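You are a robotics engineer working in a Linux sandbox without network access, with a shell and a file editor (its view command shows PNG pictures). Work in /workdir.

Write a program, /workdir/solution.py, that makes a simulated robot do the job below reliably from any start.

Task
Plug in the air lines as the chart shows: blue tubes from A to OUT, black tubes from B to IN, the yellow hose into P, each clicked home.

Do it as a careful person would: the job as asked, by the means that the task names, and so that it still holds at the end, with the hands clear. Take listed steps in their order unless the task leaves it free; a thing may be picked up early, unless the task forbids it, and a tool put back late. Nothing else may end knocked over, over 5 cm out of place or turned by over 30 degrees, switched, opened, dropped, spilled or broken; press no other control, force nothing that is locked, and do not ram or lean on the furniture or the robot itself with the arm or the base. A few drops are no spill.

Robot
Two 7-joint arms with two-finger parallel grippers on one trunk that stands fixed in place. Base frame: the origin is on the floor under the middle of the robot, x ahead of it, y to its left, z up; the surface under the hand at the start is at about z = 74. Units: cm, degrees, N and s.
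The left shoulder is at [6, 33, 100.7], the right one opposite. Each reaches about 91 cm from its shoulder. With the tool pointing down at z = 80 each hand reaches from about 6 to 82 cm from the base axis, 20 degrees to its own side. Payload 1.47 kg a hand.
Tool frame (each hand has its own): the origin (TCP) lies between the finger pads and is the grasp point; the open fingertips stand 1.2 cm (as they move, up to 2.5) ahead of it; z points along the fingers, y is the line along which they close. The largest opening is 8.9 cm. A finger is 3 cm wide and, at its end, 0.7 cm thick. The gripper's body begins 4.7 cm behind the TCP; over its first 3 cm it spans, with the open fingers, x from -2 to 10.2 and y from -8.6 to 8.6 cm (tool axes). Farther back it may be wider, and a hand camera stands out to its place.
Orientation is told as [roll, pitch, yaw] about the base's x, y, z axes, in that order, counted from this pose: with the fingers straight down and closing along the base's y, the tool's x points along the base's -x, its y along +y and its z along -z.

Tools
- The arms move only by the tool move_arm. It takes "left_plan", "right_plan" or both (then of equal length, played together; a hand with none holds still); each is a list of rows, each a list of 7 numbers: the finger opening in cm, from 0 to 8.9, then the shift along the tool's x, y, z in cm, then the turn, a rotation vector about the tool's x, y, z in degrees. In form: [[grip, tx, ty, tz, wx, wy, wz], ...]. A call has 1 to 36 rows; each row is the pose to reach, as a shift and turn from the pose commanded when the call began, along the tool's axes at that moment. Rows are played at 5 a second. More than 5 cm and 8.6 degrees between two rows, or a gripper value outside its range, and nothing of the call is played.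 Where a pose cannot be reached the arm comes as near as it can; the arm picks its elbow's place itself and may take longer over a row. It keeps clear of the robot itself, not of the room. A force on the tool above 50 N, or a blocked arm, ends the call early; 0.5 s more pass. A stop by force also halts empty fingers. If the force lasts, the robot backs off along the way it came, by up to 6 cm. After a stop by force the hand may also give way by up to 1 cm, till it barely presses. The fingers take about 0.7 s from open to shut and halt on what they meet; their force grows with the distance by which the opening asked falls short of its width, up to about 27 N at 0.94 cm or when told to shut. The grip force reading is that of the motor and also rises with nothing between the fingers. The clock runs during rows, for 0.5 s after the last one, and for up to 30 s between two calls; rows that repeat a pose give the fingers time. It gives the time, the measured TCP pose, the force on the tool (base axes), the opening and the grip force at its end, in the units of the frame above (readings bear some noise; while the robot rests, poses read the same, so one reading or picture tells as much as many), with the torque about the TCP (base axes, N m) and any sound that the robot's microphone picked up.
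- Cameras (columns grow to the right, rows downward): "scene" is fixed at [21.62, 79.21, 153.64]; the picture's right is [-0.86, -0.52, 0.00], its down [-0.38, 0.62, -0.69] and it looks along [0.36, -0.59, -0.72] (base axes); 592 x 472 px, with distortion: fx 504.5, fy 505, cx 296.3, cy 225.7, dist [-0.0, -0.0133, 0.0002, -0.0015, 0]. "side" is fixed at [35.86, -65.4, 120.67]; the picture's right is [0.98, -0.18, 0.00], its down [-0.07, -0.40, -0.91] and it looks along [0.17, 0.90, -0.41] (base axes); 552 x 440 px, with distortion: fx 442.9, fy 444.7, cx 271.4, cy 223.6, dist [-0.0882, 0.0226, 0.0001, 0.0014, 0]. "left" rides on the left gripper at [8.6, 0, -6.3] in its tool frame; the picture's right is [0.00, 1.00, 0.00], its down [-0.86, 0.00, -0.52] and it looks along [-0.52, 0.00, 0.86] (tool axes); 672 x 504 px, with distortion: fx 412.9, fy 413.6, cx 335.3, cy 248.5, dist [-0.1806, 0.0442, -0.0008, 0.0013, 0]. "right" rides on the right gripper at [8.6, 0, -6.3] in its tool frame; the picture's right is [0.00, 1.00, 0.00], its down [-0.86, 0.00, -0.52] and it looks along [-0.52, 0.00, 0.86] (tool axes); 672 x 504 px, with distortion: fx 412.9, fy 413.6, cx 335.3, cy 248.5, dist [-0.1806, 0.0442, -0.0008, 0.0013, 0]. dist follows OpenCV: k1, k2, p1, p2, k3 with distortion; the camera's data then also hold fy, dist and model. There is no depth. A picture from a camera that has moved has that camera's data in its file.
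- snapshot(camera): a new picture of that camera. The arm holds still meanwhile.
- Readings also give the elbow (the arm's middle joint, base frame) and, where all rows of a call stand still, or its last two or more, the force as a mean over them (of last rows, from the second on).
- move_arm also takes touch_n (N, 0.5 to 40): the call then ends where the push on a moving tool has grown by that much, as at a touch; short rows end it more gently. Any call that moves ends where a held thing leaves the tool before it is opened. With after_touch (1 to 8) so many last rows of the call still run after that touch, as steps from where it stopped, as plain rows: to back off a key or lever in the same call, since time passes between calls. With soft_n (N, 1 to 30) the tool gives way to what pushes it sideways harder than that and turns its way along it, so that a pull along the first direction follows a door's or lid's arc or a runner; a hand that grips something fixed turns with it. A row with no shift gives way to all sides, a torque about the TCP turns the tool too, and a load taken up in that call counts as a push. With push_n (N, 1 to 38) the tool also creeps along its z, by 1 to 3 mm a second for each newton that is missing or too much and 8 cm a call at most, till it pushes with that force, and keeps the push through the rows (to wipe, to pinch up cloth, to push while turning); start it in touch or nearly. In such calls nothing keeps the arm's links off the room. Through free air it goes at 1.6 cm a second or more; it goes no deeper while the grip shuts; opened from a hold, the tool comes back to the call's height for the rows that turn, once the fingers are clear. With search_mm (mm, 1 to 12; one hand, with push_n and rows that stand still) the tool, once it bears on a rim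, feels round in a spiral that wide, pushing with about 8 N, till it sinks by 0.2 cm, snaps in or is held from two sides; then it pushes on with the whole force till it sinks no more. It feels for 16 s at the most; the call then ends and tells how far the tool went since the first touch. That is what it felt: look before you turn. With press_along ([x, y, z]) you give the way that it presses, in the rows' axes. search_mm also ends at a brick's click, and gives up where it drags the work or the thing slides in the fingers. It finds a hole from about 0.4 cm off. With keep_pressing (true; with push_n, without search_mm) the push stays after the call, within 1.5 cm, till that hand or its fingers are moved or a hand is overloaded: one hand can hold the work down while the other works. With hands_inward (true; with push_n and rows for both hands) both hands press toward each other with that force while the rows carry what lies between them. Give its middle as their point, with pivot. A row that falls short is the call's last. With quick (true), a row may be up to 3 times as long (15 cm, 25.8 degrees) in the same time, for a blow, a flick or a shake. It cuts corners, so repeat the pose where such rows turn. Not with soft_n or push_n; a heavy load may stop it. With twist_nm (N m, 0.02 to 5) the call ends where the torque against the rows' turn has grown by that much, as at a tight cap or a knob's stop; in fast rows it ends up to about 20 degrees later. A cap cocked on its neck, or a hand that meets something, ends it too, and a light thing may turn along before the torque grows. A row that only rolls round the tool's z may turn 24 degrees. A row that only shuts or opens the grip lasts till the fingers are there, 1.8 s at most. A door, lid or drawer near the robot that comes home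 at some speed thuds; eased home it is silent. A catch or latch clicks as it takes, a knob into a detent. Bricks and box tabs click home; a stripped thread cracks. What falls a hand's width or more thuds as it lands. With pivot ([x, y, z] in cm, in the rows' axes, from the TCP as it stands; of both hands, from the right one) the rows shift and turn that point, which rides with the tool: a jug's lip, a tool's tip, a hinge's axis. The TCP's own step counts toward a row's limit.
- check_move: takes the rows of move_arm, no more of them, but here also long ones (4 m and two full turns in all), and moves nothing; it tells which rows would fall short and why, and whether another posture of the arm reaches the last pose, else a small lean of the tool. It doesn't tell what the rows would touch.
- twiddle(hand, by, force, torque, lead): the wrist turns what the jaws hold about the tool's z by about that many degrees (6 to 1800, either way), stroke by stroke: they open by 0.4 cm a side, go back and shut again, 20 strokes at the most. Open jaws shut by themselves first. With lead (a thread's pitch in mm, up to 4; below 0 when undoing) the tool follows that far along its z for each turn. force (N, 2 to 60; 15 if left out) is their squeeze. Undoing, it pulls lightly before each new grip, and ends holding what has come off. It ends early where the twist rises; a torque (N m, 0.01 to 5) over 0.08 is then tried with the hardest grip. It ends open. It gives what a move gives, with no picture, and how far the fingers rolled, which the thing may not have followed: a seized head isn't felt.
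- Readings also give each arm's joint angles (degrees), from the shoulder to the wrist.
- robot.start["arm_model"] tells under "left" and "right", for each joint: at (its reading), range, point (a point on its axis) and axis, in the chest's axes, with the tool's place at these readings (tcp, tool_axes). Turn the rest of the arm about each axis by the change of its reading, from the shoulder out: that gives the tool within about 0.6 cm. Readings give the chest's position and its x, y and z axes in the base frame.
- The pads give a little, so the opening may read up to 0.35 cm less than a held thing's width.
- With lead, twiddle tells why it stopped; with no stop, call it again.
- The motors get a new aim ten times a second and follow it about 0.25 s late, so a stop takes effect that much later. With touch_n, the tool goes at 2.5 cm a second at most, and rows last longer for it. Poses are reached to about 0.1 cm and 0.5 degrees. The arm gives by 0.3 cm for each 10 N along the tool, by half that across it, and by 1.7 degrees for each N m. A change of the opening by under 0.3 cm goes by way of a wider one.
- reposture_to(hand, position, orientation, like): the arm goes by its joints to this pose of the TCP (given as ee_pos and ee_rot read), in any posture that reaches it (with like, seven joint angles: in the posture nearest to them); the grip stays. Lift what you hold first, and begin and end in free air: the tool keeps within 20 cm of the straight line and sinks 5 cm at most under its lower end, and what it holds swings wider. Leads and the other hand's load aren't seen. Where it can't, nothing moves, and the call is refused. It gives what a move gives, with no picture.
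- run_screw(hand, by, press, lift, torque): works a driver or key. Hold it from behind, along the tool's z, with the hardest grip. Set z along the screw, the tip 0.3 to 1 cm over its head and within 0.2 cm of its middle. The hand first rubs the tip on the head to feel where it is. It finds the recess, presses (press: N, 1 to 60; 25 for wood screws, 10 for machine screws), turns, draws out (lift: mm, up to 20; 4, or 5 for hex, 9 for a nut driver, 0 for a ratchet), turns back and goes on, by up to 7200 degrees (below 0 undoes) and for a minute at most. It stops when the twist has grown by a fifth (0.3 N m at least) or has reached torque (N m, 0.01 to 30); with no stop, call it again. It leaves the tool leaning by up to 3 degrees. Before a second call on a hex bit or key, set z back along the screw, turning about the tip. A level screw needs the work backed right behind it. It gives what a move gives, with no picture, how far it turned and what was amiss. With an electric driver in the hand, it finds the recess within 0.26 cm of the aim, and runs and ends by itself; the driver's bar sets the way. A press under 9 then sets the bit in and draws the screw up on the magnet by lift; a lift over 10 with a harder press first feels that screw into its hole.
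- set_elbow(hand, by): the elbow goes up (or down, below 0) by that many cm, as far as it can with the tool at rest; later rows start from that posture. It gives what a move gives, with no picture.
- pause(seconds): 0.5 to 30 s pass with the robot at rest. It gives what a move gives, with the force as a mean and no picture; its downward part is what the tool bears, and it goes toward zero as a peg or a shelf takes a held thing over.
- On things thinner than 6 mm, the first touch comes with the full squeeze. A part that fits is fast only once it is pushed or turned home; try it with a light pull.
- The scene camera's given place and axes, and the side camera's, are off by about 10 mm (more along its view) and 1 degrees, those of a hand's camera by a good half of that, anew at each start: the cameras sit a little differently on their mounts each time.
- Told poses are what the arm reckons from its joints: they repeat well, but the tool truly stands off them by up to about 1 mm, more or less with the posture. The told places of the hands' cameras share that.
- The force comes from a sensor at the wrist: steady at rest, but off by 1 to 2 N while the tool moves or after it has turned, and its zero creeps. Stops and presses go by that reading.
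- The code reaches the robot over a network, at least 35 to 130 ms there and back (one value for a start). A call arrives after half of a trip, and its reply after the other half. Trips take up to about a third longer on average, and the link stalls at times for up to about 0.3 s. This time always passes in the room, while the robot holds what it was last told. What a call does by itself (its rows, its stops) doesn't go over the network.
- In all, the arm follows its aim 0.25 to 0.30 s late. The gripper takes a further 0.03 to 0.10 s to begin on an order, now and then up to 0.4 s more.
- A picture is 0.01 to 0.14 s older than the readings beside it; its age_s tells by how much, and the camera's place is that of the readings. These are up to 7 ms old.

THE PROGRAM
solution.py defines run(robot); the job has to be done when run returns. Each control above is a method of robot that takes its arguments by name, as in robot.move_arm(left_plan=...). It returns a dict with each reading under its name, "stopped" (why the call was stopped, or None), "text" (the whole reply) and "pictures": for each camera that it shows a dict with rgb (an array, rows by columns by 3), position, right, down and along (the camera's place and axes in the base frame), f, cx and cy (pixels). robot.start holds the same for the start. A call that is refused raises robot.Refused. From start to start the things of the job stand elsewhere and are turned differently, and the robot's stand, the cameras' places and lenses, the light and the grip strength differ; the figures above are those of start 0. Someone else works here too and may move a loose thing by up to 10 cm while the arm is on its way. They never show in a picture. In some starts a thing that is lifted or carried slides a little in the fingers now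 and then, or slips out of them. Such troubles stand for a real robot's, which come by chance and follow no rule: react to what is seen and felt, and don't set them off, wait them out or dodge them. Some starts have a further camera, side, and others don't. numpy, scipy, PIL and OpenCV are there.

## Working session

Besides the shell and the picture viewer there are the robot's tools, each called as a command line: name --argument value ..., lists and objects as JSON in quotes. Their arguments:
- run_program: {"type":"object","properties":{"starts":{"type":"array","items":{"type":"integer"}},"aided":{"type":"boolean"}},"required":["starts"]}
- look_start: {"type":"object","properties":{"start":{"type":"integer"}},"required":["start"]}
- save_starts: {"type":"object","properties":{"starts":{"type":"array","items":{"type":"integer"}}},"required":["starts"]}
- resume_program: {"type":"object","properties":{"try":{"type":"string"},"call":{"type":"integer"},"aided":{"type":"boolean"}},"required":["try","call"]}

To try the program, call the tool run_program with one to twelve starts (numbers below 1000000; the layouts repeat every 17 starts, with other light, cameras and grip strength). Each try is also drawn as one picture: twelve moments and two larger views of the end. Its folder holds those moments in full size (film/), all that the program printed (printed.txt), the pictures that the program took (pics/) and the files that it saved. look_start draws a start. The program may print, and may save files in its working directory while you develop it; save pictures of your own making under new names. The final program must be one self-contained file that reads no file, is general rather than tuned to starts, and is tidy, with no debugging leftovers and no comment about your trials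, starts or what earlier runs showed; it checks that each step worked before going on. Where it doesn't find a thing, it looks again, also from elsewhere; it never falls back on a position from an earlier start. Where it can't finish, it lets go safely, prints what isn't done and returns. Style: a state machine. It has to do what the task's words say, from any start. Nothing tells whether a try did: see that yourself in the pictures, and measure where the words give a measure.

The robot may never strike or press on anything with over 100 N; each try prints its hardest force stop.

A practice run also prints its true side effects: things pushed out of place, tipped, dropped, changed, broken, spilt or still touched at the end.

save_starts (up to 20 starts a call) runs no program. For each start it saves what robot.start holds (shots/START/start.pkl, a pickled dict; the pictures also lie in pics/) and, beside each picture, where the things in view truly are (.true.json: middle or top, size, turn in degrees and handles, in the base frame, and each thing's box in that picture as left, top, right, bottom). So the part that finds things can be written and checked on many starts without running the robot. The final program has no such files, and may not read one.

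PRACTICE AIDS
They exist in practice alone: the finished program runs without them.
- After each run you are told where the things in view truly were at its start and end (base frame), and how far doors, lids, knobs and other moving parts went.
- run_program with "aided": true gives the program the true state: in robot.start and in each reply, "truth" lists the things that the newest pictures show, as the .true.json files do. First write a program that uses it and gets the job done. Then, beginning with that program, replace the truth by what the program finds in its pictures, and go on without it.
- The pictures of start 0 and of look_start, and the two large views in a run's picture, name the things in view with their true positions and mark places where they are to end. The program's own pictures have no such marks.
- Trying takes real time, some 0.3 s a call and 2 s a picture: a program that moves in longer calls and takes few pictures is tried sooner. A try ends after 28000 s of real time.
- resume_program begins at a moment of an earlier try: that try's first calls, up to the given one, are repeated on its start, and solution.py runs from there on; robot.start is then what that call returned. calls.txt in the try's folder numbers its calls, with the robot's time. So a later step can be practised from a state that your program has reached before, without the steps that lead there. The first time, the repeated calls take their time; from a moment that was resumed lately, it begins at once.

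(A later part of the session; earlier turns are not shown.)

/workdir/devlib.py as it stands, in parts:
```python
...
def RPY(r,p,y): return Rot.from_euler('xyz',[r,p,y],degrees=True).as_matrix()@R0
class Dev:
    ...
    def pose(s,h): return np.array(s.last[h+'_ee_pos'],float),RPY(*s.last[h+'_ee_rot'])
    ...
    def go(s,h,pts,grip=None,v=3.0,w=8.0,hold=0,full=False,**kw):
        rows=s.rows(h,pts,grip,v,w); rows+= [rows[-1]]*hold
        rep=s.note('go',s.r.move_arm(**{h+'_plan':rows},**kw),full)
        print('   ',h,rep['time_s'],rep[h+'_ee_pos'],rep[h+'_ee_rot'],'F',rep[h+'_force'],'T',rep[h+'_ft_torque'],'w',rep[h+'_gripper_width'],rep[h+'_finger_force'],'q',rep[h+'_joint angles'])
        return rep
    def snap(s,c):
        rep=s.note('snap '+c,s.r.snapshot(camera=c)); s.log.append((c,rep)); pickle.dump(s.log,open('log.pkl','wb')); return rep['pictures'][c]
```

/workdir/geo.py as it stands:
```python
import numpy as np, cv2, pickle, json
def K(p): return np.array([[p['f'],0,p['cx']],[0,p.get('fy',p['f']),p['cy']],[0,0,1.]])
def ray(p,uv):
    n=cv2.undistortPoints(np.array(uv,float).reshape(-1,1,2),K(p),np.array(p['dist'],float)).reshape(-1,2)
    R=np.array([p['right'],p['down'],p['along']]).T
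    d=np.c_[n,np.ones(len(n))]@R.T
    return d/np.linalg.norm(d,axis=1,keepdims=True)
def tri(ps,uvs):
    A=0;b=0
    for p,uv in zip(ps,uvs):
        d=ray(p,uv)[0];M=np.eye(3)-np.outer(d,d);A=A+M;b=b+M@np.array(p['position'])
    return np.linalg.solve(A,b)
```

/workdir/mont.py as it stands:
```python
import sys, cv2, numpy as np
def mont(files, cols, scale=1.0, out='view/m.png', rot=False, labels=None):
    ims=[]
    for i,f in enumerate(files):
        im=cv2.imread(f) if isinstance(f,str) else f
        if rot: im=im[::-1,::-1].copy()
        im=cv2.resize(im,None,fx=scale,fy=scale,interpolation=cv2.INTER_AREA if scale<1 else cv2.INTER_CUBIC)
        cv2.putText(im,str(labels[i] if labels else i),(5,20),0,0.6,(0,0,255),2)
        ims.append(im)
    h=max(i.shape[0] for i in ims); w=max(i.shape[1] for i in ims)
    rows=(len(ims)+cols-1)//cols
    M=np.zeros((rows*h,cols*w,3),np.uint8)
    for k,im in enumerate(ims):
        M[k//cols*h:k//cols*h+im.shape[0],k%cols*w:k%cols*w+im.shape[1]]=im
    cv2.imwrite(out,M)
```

View /workdir/view/a.png

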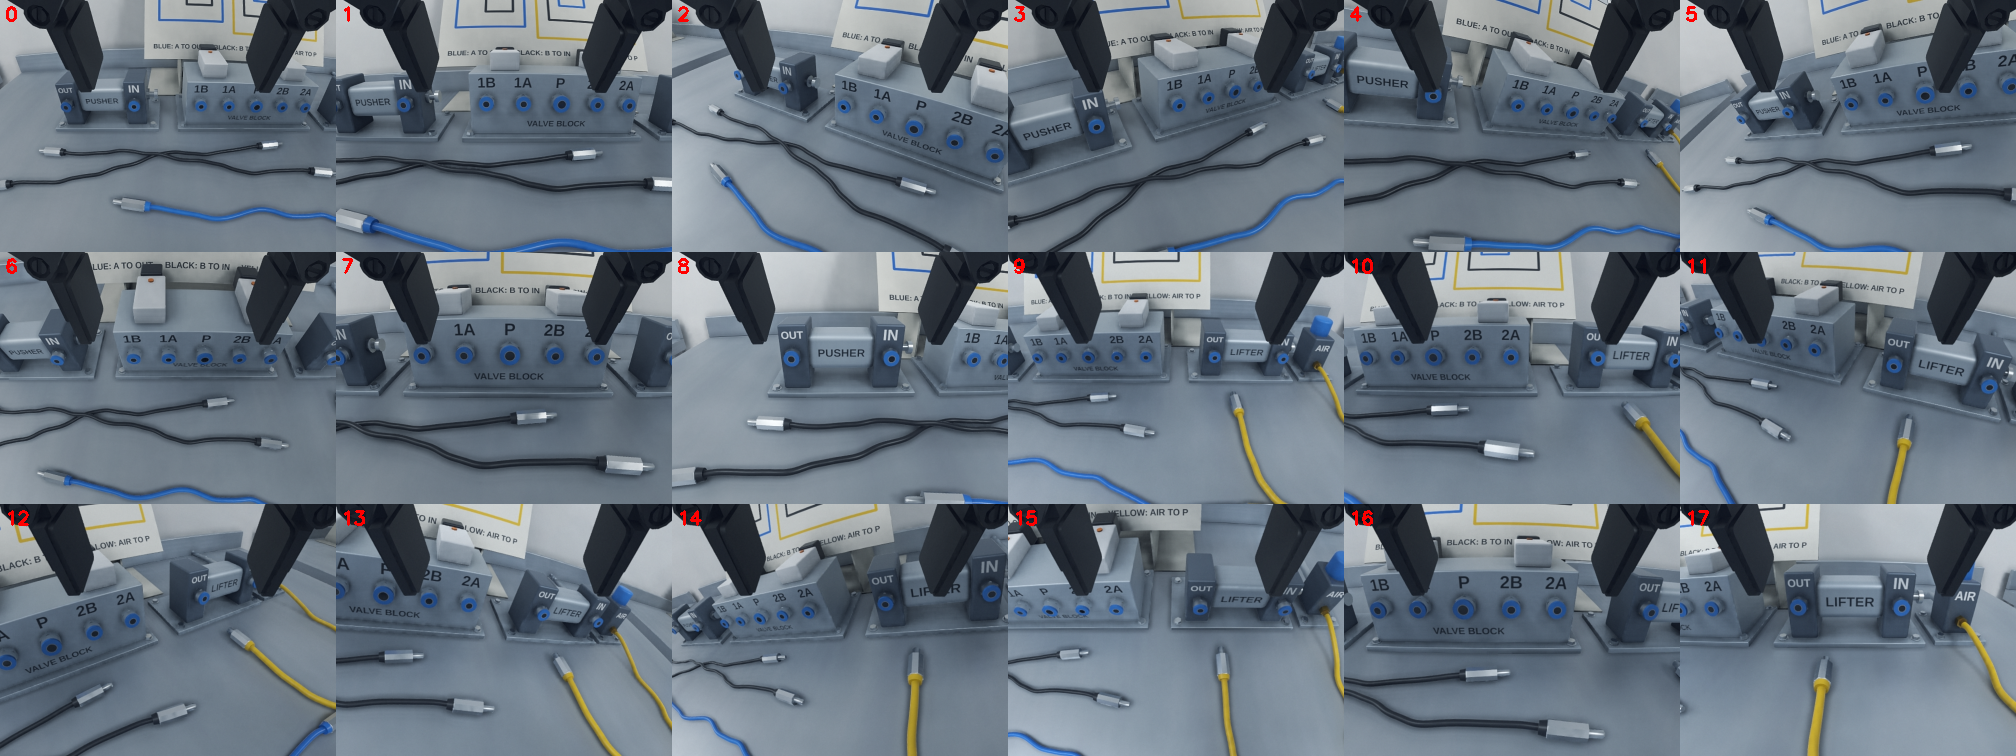

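View /workdir/view/b.png

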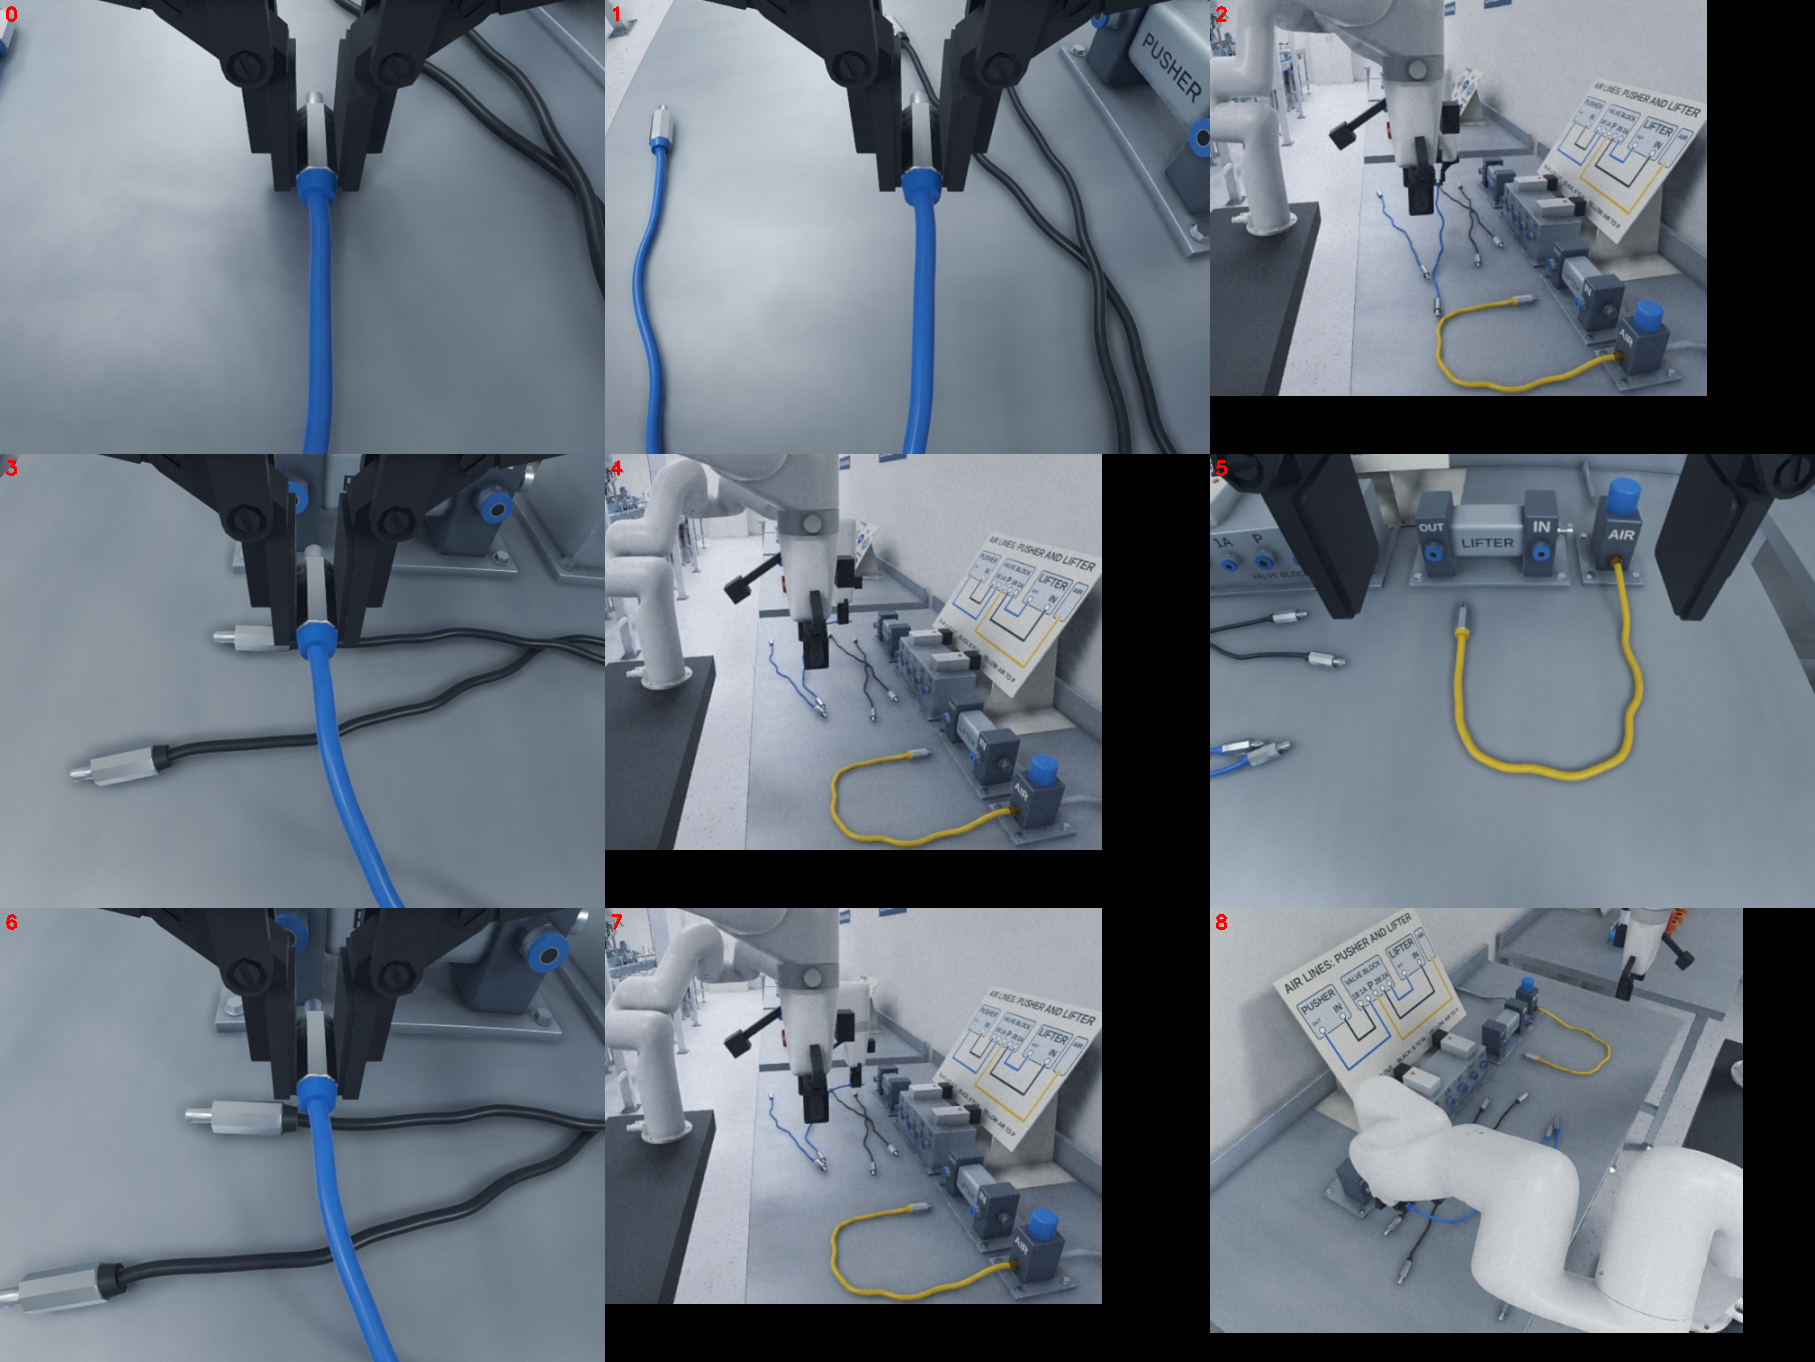

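```bash
cd /workdir; cat > cal1.py <<'E'
import numpy as np, cv2, pickle, sys
from geo import *
from scipy import ndimage as ndi
from scipy.optimize import least_squares
from scipy.spatial.transform import Rotation as Rot
def blueness(rgb):
    f=cv2.GaussianBlur(rgb.astype(np.float32),(0,0),0.7)+4
    b=np.log(f[...,2]/f[...,0]); return b-np.median(b)
def holes(pic):
    rgb=pic['rgb']; b=blueness(rgb); m=b>0.62
    filled=ndi.binary_fill_holes(m); lab,n=ndi.label(filled&~m); out=[]
    big,_=ndi.label(filled)
    for i,sl in enumerate(ndi.find_objects(lab),1):
        h=lab==i; a=h.sum(); ring=(big==big[h][0]); A=ring.sum()
        if a<5 or not 0.04<a/A<0.5: continue
        ys,xs=np.nonzero(ring)
        if xs.min()==0 or ys.min()==0 or xs.max()==rgb.shape[1]-1 or ys.max()==rgb.shape[0]-1: continue
        f=rgb.astype(np.float32); c=f[...,2]-f[...,0]*np.exp(np.median(np.log((f[...,2]+4)/(f[...,0]+4))))
        g=cv2.dilate(h.astype(np.uint8),np.ones((3,3),np.uint8),iterations=1+(a>60))>0
        lev=np.median(c[ring&~g]) if (ring&~g).any() else c[ring].max()
        w=np.clip(1-c/(0.75*lev),0,0.66)*g
        yy,xx=np.nonzero(g); ww=w[g]
        out.append(((xx*ww).sum()/ww.sum(),(yy*ww).sum()/ww.sum(),a,A))
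    return out
def proj(p,X,e=np.zeros(6)):
    R=np.array([p['right'],p['down'],p['along']]).T
    c=np.array(p['position'])+R@e[:3]; R=R@Rot.from_rotvec(e[3:]).as_matrix()
    Y=(np.atleast_2d(X)-c)@R
    return cv2.projectPoints(Y,np.zeros(3),np.zeros(3),K(p),np.array(p['dist'],float))[0].reshape(-1,2),Y
if __name__=='__main__':
    log=pickle.load(open('runs/003_start0/log.pkl','rb'))[:18]
    P0=np.array([[65,y,79] for y in (47.5,35.5,25,20,15,10,5,-6,-18)],float)
    obs=[]
    for k,(c,rep) in enumerate(log):
        p=rep['pictures'][c]; H=holes(p); uv,Y=proj(p,P0)
        for h in H:
            d=np.linalg.norm(uv-h[:2],axis=1); j=d.argmin()
            if d[j]<30 and abs(Y[j,0]/Y[j,2])<1.2: obs.append((k,int(c=='right'),j,h[:2],h[2]))
    print(len(obs))
    def res(x):
        P=x[12:].reshape(-1,3)
        return np.concatenate([proj(log[k][1]['pictures'][log[k][0]],P[j],x[6*a:6*a+6])[0][0]-uv for k,a,j,uv,_ in obs])
    r=least_squares(res,np.r_[np.zeros(12),P0.ravel()],loss='soft_l1',f_scale=0.5)
    np.set_printoptions(precision=3,suppress=True,linewidth=200)
    print(r.x[:3],np.degrees(r.x[3:6]),r.x[6:9],np.degrees(r.x[9:12])); print(r.x[12:].reshape(-1,3))
    e=res(r.x).reshape(-1,2); print(e.std(0))
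    for k in range(18): print(k,[(int(o[2]),tuple(ee.round(1).tolist())) for o,ee in zip(obs,e) if o[0]==k])
E
python3 cal1.py
```

```text
98
[ 0.54   0.151 -0.721] [-0.901 -0.416  0.   ] [0.176 0.512 0.055] [-0.415 -0.263 -0.223]
[[ 65.172  47.997  79.741]
 [ 65.051  35.947  79.8  ]
 [ 64.969  24.773  79.854]
 [ 64.963  19.978  79.868]
 [ 64.992  14.979  79.862]
 [ 65.003   9.973  79.865]
 [ 65.001   5.169  79.876]
 [ 64.984  -6.063  79.909]
 [ 64.988 -18.065  79.936]]
[0.701 0.335]
0 [(6, (0.1, -0.3)), (4, (0.3, -0.3)), (5, (0.2, -0.3)), (0, (0.1, 0.1)), (3, (0.2, -0.4)), (2, (0.4, -0.4)), (1, (0.2, -0.3))]
1 [(6, (0.7, -0.3)), (4, (1.1, -0.5)), (5, (0.9, -0.4)), (1, (0.8, -0.7)), (3, (1.2, -0.4)), (2, (1.4, -0.5))]
2 [(6, (0.0, 0.1)), (5, (0.3, 0.1)), (4, (0.7, 0.1)), (3, (1.0, 0.0)), (2, (1.1, 0.0)), (1, (0.2, -0.1))]
3 [(1, (-0.3, 0.4)), (2, (-0.4, 0.0)), (3, (-0.5, 0.0)), (4, (-0.4, 0.0)), (5, (-0.4, 0.1))]
4 [(6, (-0.5, 0.1)), (5, (-0.4, 0.2)), (4, (-0.4, 0.4)), (3, (-0.5, 0.4)), (2, (-0.3, 0.5))]
5 [(1, (0.2, 0.1)), (2, (0.8, -0.1)), (3, (0.7, -0.1)), (4, (0.4, 0.1)), (5, (0.1, 0.2))]
6 [(1, (-0.6, 1.1)), (6, (-1.5, 0.3)), (5, (-1.2, 0.2)), (4, (-0.9, 0.2)), (2, (-0.4, 0.3)), (3, (-0.7, 0.1))]
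7 [(6, (-1.3, 0.1)), (4, (-0.6, -0.1)), (5, (-0.9, -0.0)), (3, (-0.1, -0.2)), (2, (0.2, -0.3))]
8 [(2, (-0.3, 0.2)), (0, (-0.0, -0.1)), (1, (-0.1, 0.0))]
9 [(8, (0.4, 0.4)), (4, (0.4, 0.2)), (3, (0.5, 0.1)), (2, (0.3, 0.1)), (7, (0.5, 0.3)), (6, (0.7, 0.2)), (5, (0.6, 0.3))]
10 [(7, (0.7, 0.4)), (4, (0.3, 0.2)), (2, (-0.1, 0.3)), (3, (0.2, 0.3)), (6, (0.8, 0.3)), (5, (0.5, 0.2))]
11 [(8, (-0.6, -0.7)), (7, (-0.6, -0.8)), (6, (-0.4, -0.7)), (5, (-0.5, -0.7)), (3, (-0.2, -0.6)), (2, (-0.5, -0.6))]
12 [(4, (0.1, -0.1)), (5, (0.5, -0.1)), (6, (0.7, -0.1)), (7, (0.4, 0.1))]
13 [(8, (0.2, -0.0)), (7, (0.2, -0.4)), (6, (0.5, -0.6)), (5, (0.4, -0.8)), (4, (0.1, -1.0))]
14 [(2, (-0.2, 0.1)), (3, (-0.0, 0.1)), (4, (-0.2, 0.1)), (5, (-0.2, 0.0)), (6, (-0.1, 0.0)), (7, (-0.1, -0.1)), (8, (-0.0, -0.0))]
15 [(4, (-0.1, 0.1)), (3, (-0.3, 0.2)), (8, (-0.3, -0.0)), (6, (0.2, 0.0)), (5, (0.1, 0.0)), (7, (-0.0, -0.1))]
16 [(7, (-1.0, 0.2)), (4, (-1.9, 0.1)), (2, (-2.7, 0.3)), (6, (-0.9, 0.1)), (5, (-1.5, 0.2)), (3, (-2.2, 0.2))]
17 [(6, (-0.2, -0.1)), (8, (0.6, 0.1)), (7, (0.1, -0.0))]
```

```bash
cd /workdir; cat > e3.py <<'E'
def run(robot):
    d=Dev(robot); L='left'; Rr='right'; d.grip[L]=0
    R=RPY(0,0,0)
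    d.go(L,[((61.3,48,81.9),R)],v=1.5); d.go(L,[((61.3,48,81.9),R)],hold=1); d.snap(L)
    for x in np.arange(61.9,64.6,0.25):
        rep=d.go(L,[((x,48,81.9),R)],hold=2)
        print('      MEAN',rep.get('left_mean force'),[l for l in rep['text'].split('\n') if 'sound' in l or 'click' in l or 'hear' in l], [k for k in rep if k not in robot.start])
        if abs(rep['left_force'][0])>22: break
    d.snap(L); d.snap('side')
    p,_=d.pose(L)
    d.go(L,[(p-[1.0,0,0],R)],v=0.1,touch_n=25,full=True); d.snap(L)
    p,_=d.pose(L)
    d.go(L,[(p,R)],grip=3.0,hold=3); d.snap(L)
    d.go(L,[(p+[0,0,4],R),(p+[-8,0,12],R),((42,35,105),R)]); d.snap(L); d.snap('side')
E
cat devlib.py e3.py > solution.py
```

```text
(no output)
```

resume_program --try "003_start0" --call 53

```text
start 0: the program ran to its end; ended at 74 s after 21 calls; force stops 0; side effects: none; picture: runs/004_start0/film.png
truly, at the start (base frame, cm): blue air tube middle [38.3, 25.3, 74.4]; blue air plug middle [42.6, 3.3, 74.7], turned -169.0 degrees; blue air plug middle [34.1, 47.2, 74.7], turned 11.0 degrees; black air tube middle [57.2, 34.5, 74.4]; black air plug middle [61.0, 12.5, 74.7], turned -174.0 degrees; black air plug middle [51.8, 56.1, 74.7], turned 14.0 degrees; blue air tube middle [46.9, 12.9, 74.4]; blue air plug middle [43.3, -9.1, 74.7], turned 171.0 degrees; blue air plug middle [50.1, 35.0, 74.7], turned -9.0 degrees; black air tube middle [57.6, 27.7, 74.6]; black air plug middle [54.4, 5.5, 74.7], turned 169.0 degrees; black air plug middle [59.4, 49.9, 74.7], turned -3.0 degrees; yellow air hose middle [50.8, -20.2, 74.8]; yellow air plug middle [59.6, -9.3, 74.8], turned -90.0 degrees
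truly, at the end (base frame, cm): blue air tube middle [36.5, 30.2, 74.4]; blue air plug middle [43.5, 9.0, 74.7], turned -155.0 degrees; blue air plug middle [33.2, 52.1, 74.7], turned 3.0 degrees; black air tube middle [57.2, 34.5, 74.4]; black air plug middle [61.0, 12.5, 74.7], turned -174.0 degrees; black air plug middle [51.8, 56.1, 74.7], turned 14.0 degrees; blue air tube middle [49.2, 34.9, 76.1]; blue air plug middle [43.4, 14.2, 74.7], turned 176.0 degrees; blue air plug middle [63.9, 48.0, 79.8], turned -90.0 degrees; black air tube middle [57.6, 27.7, 74.6]; black air plug middle [54.4, 5.5, 74.7], turned 169.0 degrees; black air plug middle [59.4, 49.9, 74.7], turned -3.0 degrees; yellow air hose middle [50.8, -20.2, 74.8]; yellow air plug middle [59.6, -9.3, 74.8], turned -90.0 degrees
 0.08] w 1.37 26.5 q [119.2, -54.7, -116.8, 92.6, -52.3, 67.4, -164.8]
      MEAN [-9.98, 2.45, -5.1] [] ['left_mean force', 'right_mean force', "left joints allow a turn about the tool's z of"]
## go real 2.0 pics [] stopped None
    left 63.7 [63.48, 48.02, 81.79] [-0.1, 0.0, -0.2] F [-13.9, 2.6, -4.8] T [0.06, 0.4, 0.11] w 1.41 27.2 q [119.0, -54.8, -116.7, 92.8, -52.6, 66.8, -165.0]
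      MEAN [-13.94, 2.56, -5.05] ['heard: snap'] ['left_mean force', 'right_mean force', "left joints allow a turn about the tool's z of", 'heard']
## go real 2.8 pics [] stopped None
    left 64.8 [63.54, 48.01, 81.81] [-0.1, 0.5, 0.0] F [-25.1, 1.2, -2.6] T [0.06, 0.47, 0.03] w 1.37 27.3 q [120.2, -54.3, -118.0, 91.9, -51.2, 66.9, -165.5]
      MEAN [-24.95, 1.29, -2.93] [] ['left_mean force', 'right_mean force', "left joints allow a turn about the tool's z of"]
## snap left real 1.3 pics ['left'] stopped None
## snap side real 1.3 pics ['side'] stopped None
## go real 4.8 pics [] stopped None
time_s: 67.5
left_ee_pos: [63.47, 48.01, 81.74]
left_ee_rot: [0.2, -1.1, 0.1]
left_force: [1.4, 3.9, -11.4]
left_ft_torque: [0.01, 0.27, 0.09]
left_gripper_width: 1.41
left_finger_force: 27.1
left_joint angles: [118.6, -53.6, -117.4, 94.4, -52.2, 64.5, -164.5]
left_elbow: [22.09, 52.72, 116.2]
right_ee_pos: [40.06, -14.94, 100.04]
right_ee_rot: [0.1, 0.1, 0.0]
right_force: [-0.5, 0.0, -0.2]
right_ft_torque: [0.01, -0.08, 0.01]
right_gripper_width: 8.89
right_finger_force: 0.0
right_joint angles: [-18.5, -23.5, 40.2, 128.7, 16.0, 70.5, -166.1]
right_elbow: [-0.49, -27.18, 129.2]
left joints allow a turn about the tool's z of: [10.0, -360.0]
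chest position: [0.03, 0.02, 100.71]
chest axes: [[1.0, 0.0, -0.0003], [0.0, 1.0, -0.0003], [0.0003, 0.0003, 1.0]]
    left 67.5 [63.47, 48.01, 81.74] [0.2, -1.1, 0.1] F [1.4, 3.9, -11.4] T [0.01, 0.27, 0.09] w 1.41 27.1 q [118.6, -53.6, -117.4, 94.4, -52.2, 64.5, -164.5]
## snap left real 1.5 pics ['left'] stopped None
## go real 2.5 pics [] stopped None
    left 69.8 [63.59, 47.77, 82.47] [-0.1, -0.6, -0.4] F [0.1, 0.1, 0.1] T [-0.02, 0.01, -0.02] w 2.96 0.0 q [119.0, -53.6, -116.8, 93.2, -51.6, 66.1, -165.3]
## snap left real 1.6 pics ['left'] stopped None
## go real 2.9 pics [] stopped None
    left 74.0 [42.1, 34.97, 104.96] [-0.2, -0.3, 0.2] F [0.0, 0.0, -0.3] T [-0.01, -0.02, -0.02] w 2.96 0.1 q [65.9, -42.7, -49.5, 124.0, -31.0, 87.0, -153.0]
## snap left real 1.3 pics ['left'] stopped None
## snap side real 0.9 pics ['side'] stopped None
```

```bash
cd /workdir; grep -E '^    ' runs/004_start0/printed.txt | cut -c1-130; python3 -c "
from mont import *
import glob
f=sorted(glob.glob('runs/004_start0/pics/*.png'))
print(f)
g=[cv2.imread(x)[::-1,::-1].copy() if ('left' in x or 'right' in x) else cv2.imread(x) for x in f[-7:]]
mont(g[:6],3,0.9,'view/b.png')
"
```

```text
    left 53.4 [61.34, 48.07, 81.82] [0.1, -0.1, 0.2] F [0.4, -0.3, -0.3] T [0.04, 0.06, 0.02] w 1.41 26.8 q [114.8, -52.1, -115.5,
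    left 54.3 [61.27, 47.89, 81.97] [-0.2, 0.3, -0.3] F [-0.1, -0.2, -0.3] T [0.01, -0.01, 0.02] w 1.41 26.5 q [114.9, -52.2, -115
    left 55.6 [61.9, 48.09, 81.9] [0.1, -0.2, -0.2] F [-0.1, -0.1, -0.1] T [0.0, -0.01, 0.01] w 1.41 27.0 q [115.8, -52.7, -115.7,
      MEAN [0.18, -0.11, -0.24] [] ['left_mean force', 'right_mean force', "left joints allow a turn about the tool's z of"]
    left 56.7 [62.12, 48.03, 81.87] [0.1, -0.2, 0.3] F [0.2, -0.2, -0.2] T [0.01, 0.03, 0.01] w 1.41 27.0 q [116.3, -52.9, -115.9,
      MEAN [0.09, -0.17, -0.26] [] ['left_mean force', 'right_mean force', "left joints allow a turn about the tool's z of"]
    left 57.9 [62.34, 48.02, 81.81] [-0.1, 0.4, -0.1] F [-1.4, 1.4, -3.3] T [0.03, 0.14, 0.05] w 1.41 26.8 q [117.2, -53.5, -116.2
      MEAN [-1.18, 0.92, -2.47] [] ['left_mean force', 'right_mean force', "left joints allow a turn about the tool's z of"]
    left 59.0 [62.59, 48.02, 81.82] [0.1, 0.2, 0.2] F [-3.0, 1.5, -3.8] T [0.02, 0.15, 0.06] w 1.41 27.0 q [117.5, -53.6, -116.3, 
      MEAN [-3.11, 1.55, -3.68] [] ['left_mean force', 'right_mean force', "left joints allow a turn about the tool's z of"]
    left 60.2 [62.79, 48.04, 81.8] [0.1, 0.1, -0.1] F [-3.9, 1.7, -4.4] T [0.08, 0.22, 0.08] w 1.41 27.4 q [117.8, -53.9, -116.4, 
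      MEAN [-3.91, 1.78, -4.65] [] ['left_mean force', 'right_mean force', "left joints allow a turn about the tool's z of"]
    left 61.4 [62.99, 48.05, 81.81] [0.0, 0.4, 0.1] F [-9.6, 1.3, -3.8] T [0.06, 0.31, 0.05] w 1.41 27.0 q [118.4, -54.3, -116.5, 
      MEAN [-9.37, 1.37, -4.01] [] ['left_mean force', 'right_mean force', "left joints allow a turn about the tool's z of"]
    left 62.5 [63.28, 48.01, 81.82] [0.0, 0.5, 0.1] F [-9.7, 2.5, -4.9] T [0.08, 0.33, 0.08] w 1.37 26.5 q [119.2, -54.7, -116.8, 
      MEAN [-9.98, 2.45, -5.1] [] ['left_mean force', 'right_mean force', "left joints allow a turn about the tool's z of"]
    left 63.7 [63.48, 48.02, 81.79] [-0.1, 0.0, -0.2] F [-13.9, 2.6, -4.8] T [0.06, 0.4, 0.11] w 1.41 27.2 q [119.0, -54.8, -116.7
      MEAN [-13.94, 2.56, -5.05] ['heard: snap'] ['left_mean force', 'right_mean force', "left joints allow a turn about the tool'
    left 64.8 [63.54, 48.01, 81.81] [-0.1, 0.5, 0.0] F [-25.1, 1.2, -2.6] T [0.06, 0.47, 0.03] w 1.37 27.3 q [120.2, -54.3, -118.0
      MEAN [-24.95, 1.29, -2.93] [] ['left_mean force', 'right_mean force', "left joints allow a turn about the tool's z of"]
    left 67.5 [63.47, 48.01, 81.74] [0.2, -1.1, 0.1] F [1.4, 3.9, -11.4] T [0.01, 0.27, 0.09] w 1.41 27.1 q [118.6, -53.6, -117.4,
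    left 69.8 [63.59, 47.77, 82.47] [-0.1, -0.6, -0.4] F [0.1, 0.1, 0.1] T [-0.02, 0.01, -0.02] w 2.96 0.0 q [119.0, -53.6, -116.8
    left 74.0 [42.1, 34.97, 104.96] [-0.2, -0.3, 0.2] F [0.0, 0.0, -0.3] T [-0.01, -0.02, -0.02] w 2.96 0.1 q [65.9, -42.7, -49.5,
['runs/004_start0/pics/063_scene.png', 'runs/004_start0/pics/066_left.png', 'runs/004_start0/pics/078_left.png', 'runs/004_start0/pics/079_side.png', 'runs/004_start0/pics/081_left.png', 'runs/004_start0/pics/084_left.png', 'runs/004_start0/pics/086_left.png', 'runs/004_start0/pics/087_side.png']
```

View /workdir/view/b.png

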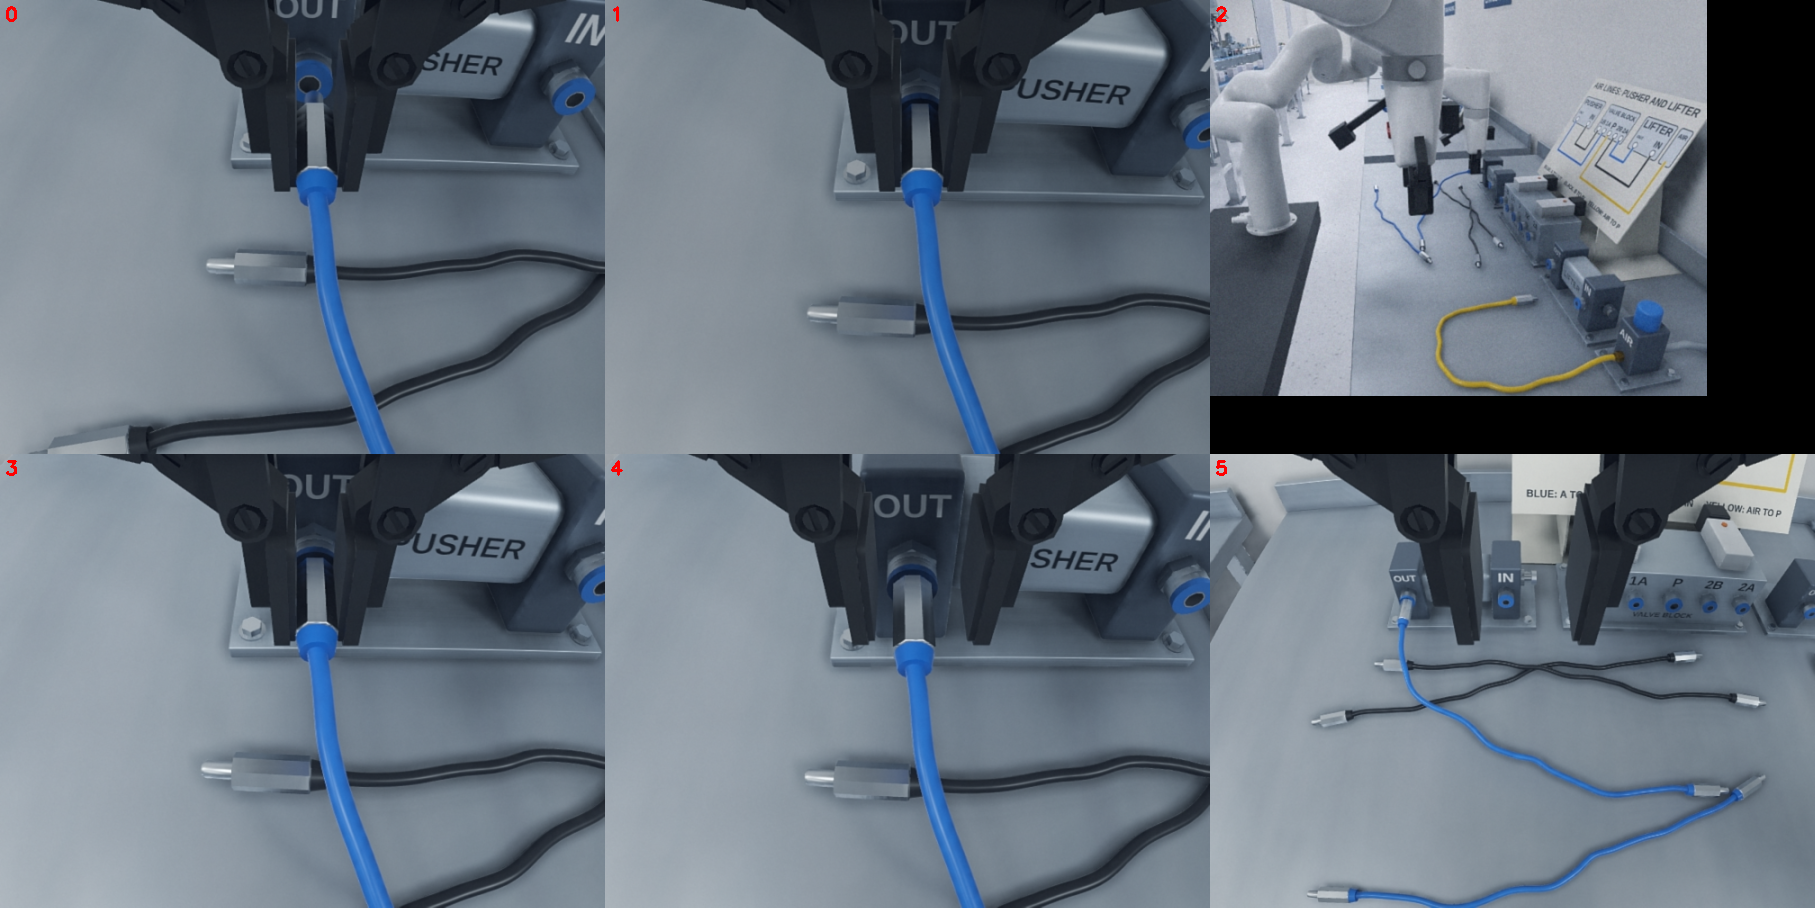

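```bash
cd /workdir; cat > o1.py <<'E'
from cal1 import *
E={'left':np.r_[0.54,0.151,-0.721,np.radians([-0.901,-0.416,0])],'right':np.r_[0.176,0.512,0.055,np.radians([-0.415,-0.263,-0.223])]}
d=pickle.load(open('shots/0/start.pkl','rb'))['pictures']
def ortho(p,e,z,x0=20,x1=100,y0=-70,y1=100,s=0.1):
    xs=np.arange(x1,x0,-s); ys=np.arange(y1,y0,-s)
    X=np.stack(np.meshgrid(xs,ys,indexing='ij'),-1).reshape(-1,2); X=np.c_[X,np.full(len(X),z)]
    R=np.array([p['right'],p['down'],p['along']]).T
    c=np.array(p['position'])+R@e[:3]; R=R@Rot.from_rotvec(e[3:]).as_matrix(); Y=(X-c)@R
    n=Y[:,:2]/Y[:,2:]; r2=(n**2).sum(1,keepdims=True); k=p['dist']; uv=n*(1+k[0]*r2+k[1]*r2**2)*[p['f'],p['fy']]+[p['cx'],p['cy']]
    uv[(Y[:,2]<0)|(r2[:,0]>2)]=-10
    return cv2.remap(p['rgb'],uv.reshape(len(xs),len(ys),2).astype(np.float32),None,cv2.INTER_LINEAR)
a=ortho(d['left'],E['left'],74.0); b=ortho(d['right'],E['right'],74.0)
a[:,900:]=b[:,900:]
for x in range(20,100,10): cv2.line(a,(0,(100-x)*10),(30,(100-x)*10),(255,0,0)); cv2.putText(a,str(x),(30,(100-x)*10),0,.5,(255,0,0))
for y in range(-70,100,10): cv2.line(a,((100-y)*10,0),((100-y)*10,30),(255,0,0)); cv2.putText(a,str(y),((100-y)*10,40),0,.5,(255,0,0))
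cv2.imwrite('view/a.png',a[...,::-1])
log=pickle.load(open('runs/003_start0/log.pkl','rb'))
from mont import mont
mont([log[k][1]['pictures'][log[k][0]]['rgb'][...,::-1].copy() for k in (7,6,8,17,15,3)],3,1,'view/b.png',labels=(7,6,8,17,15,3))
E
python3 o1.py
```

```text
(no output)
```

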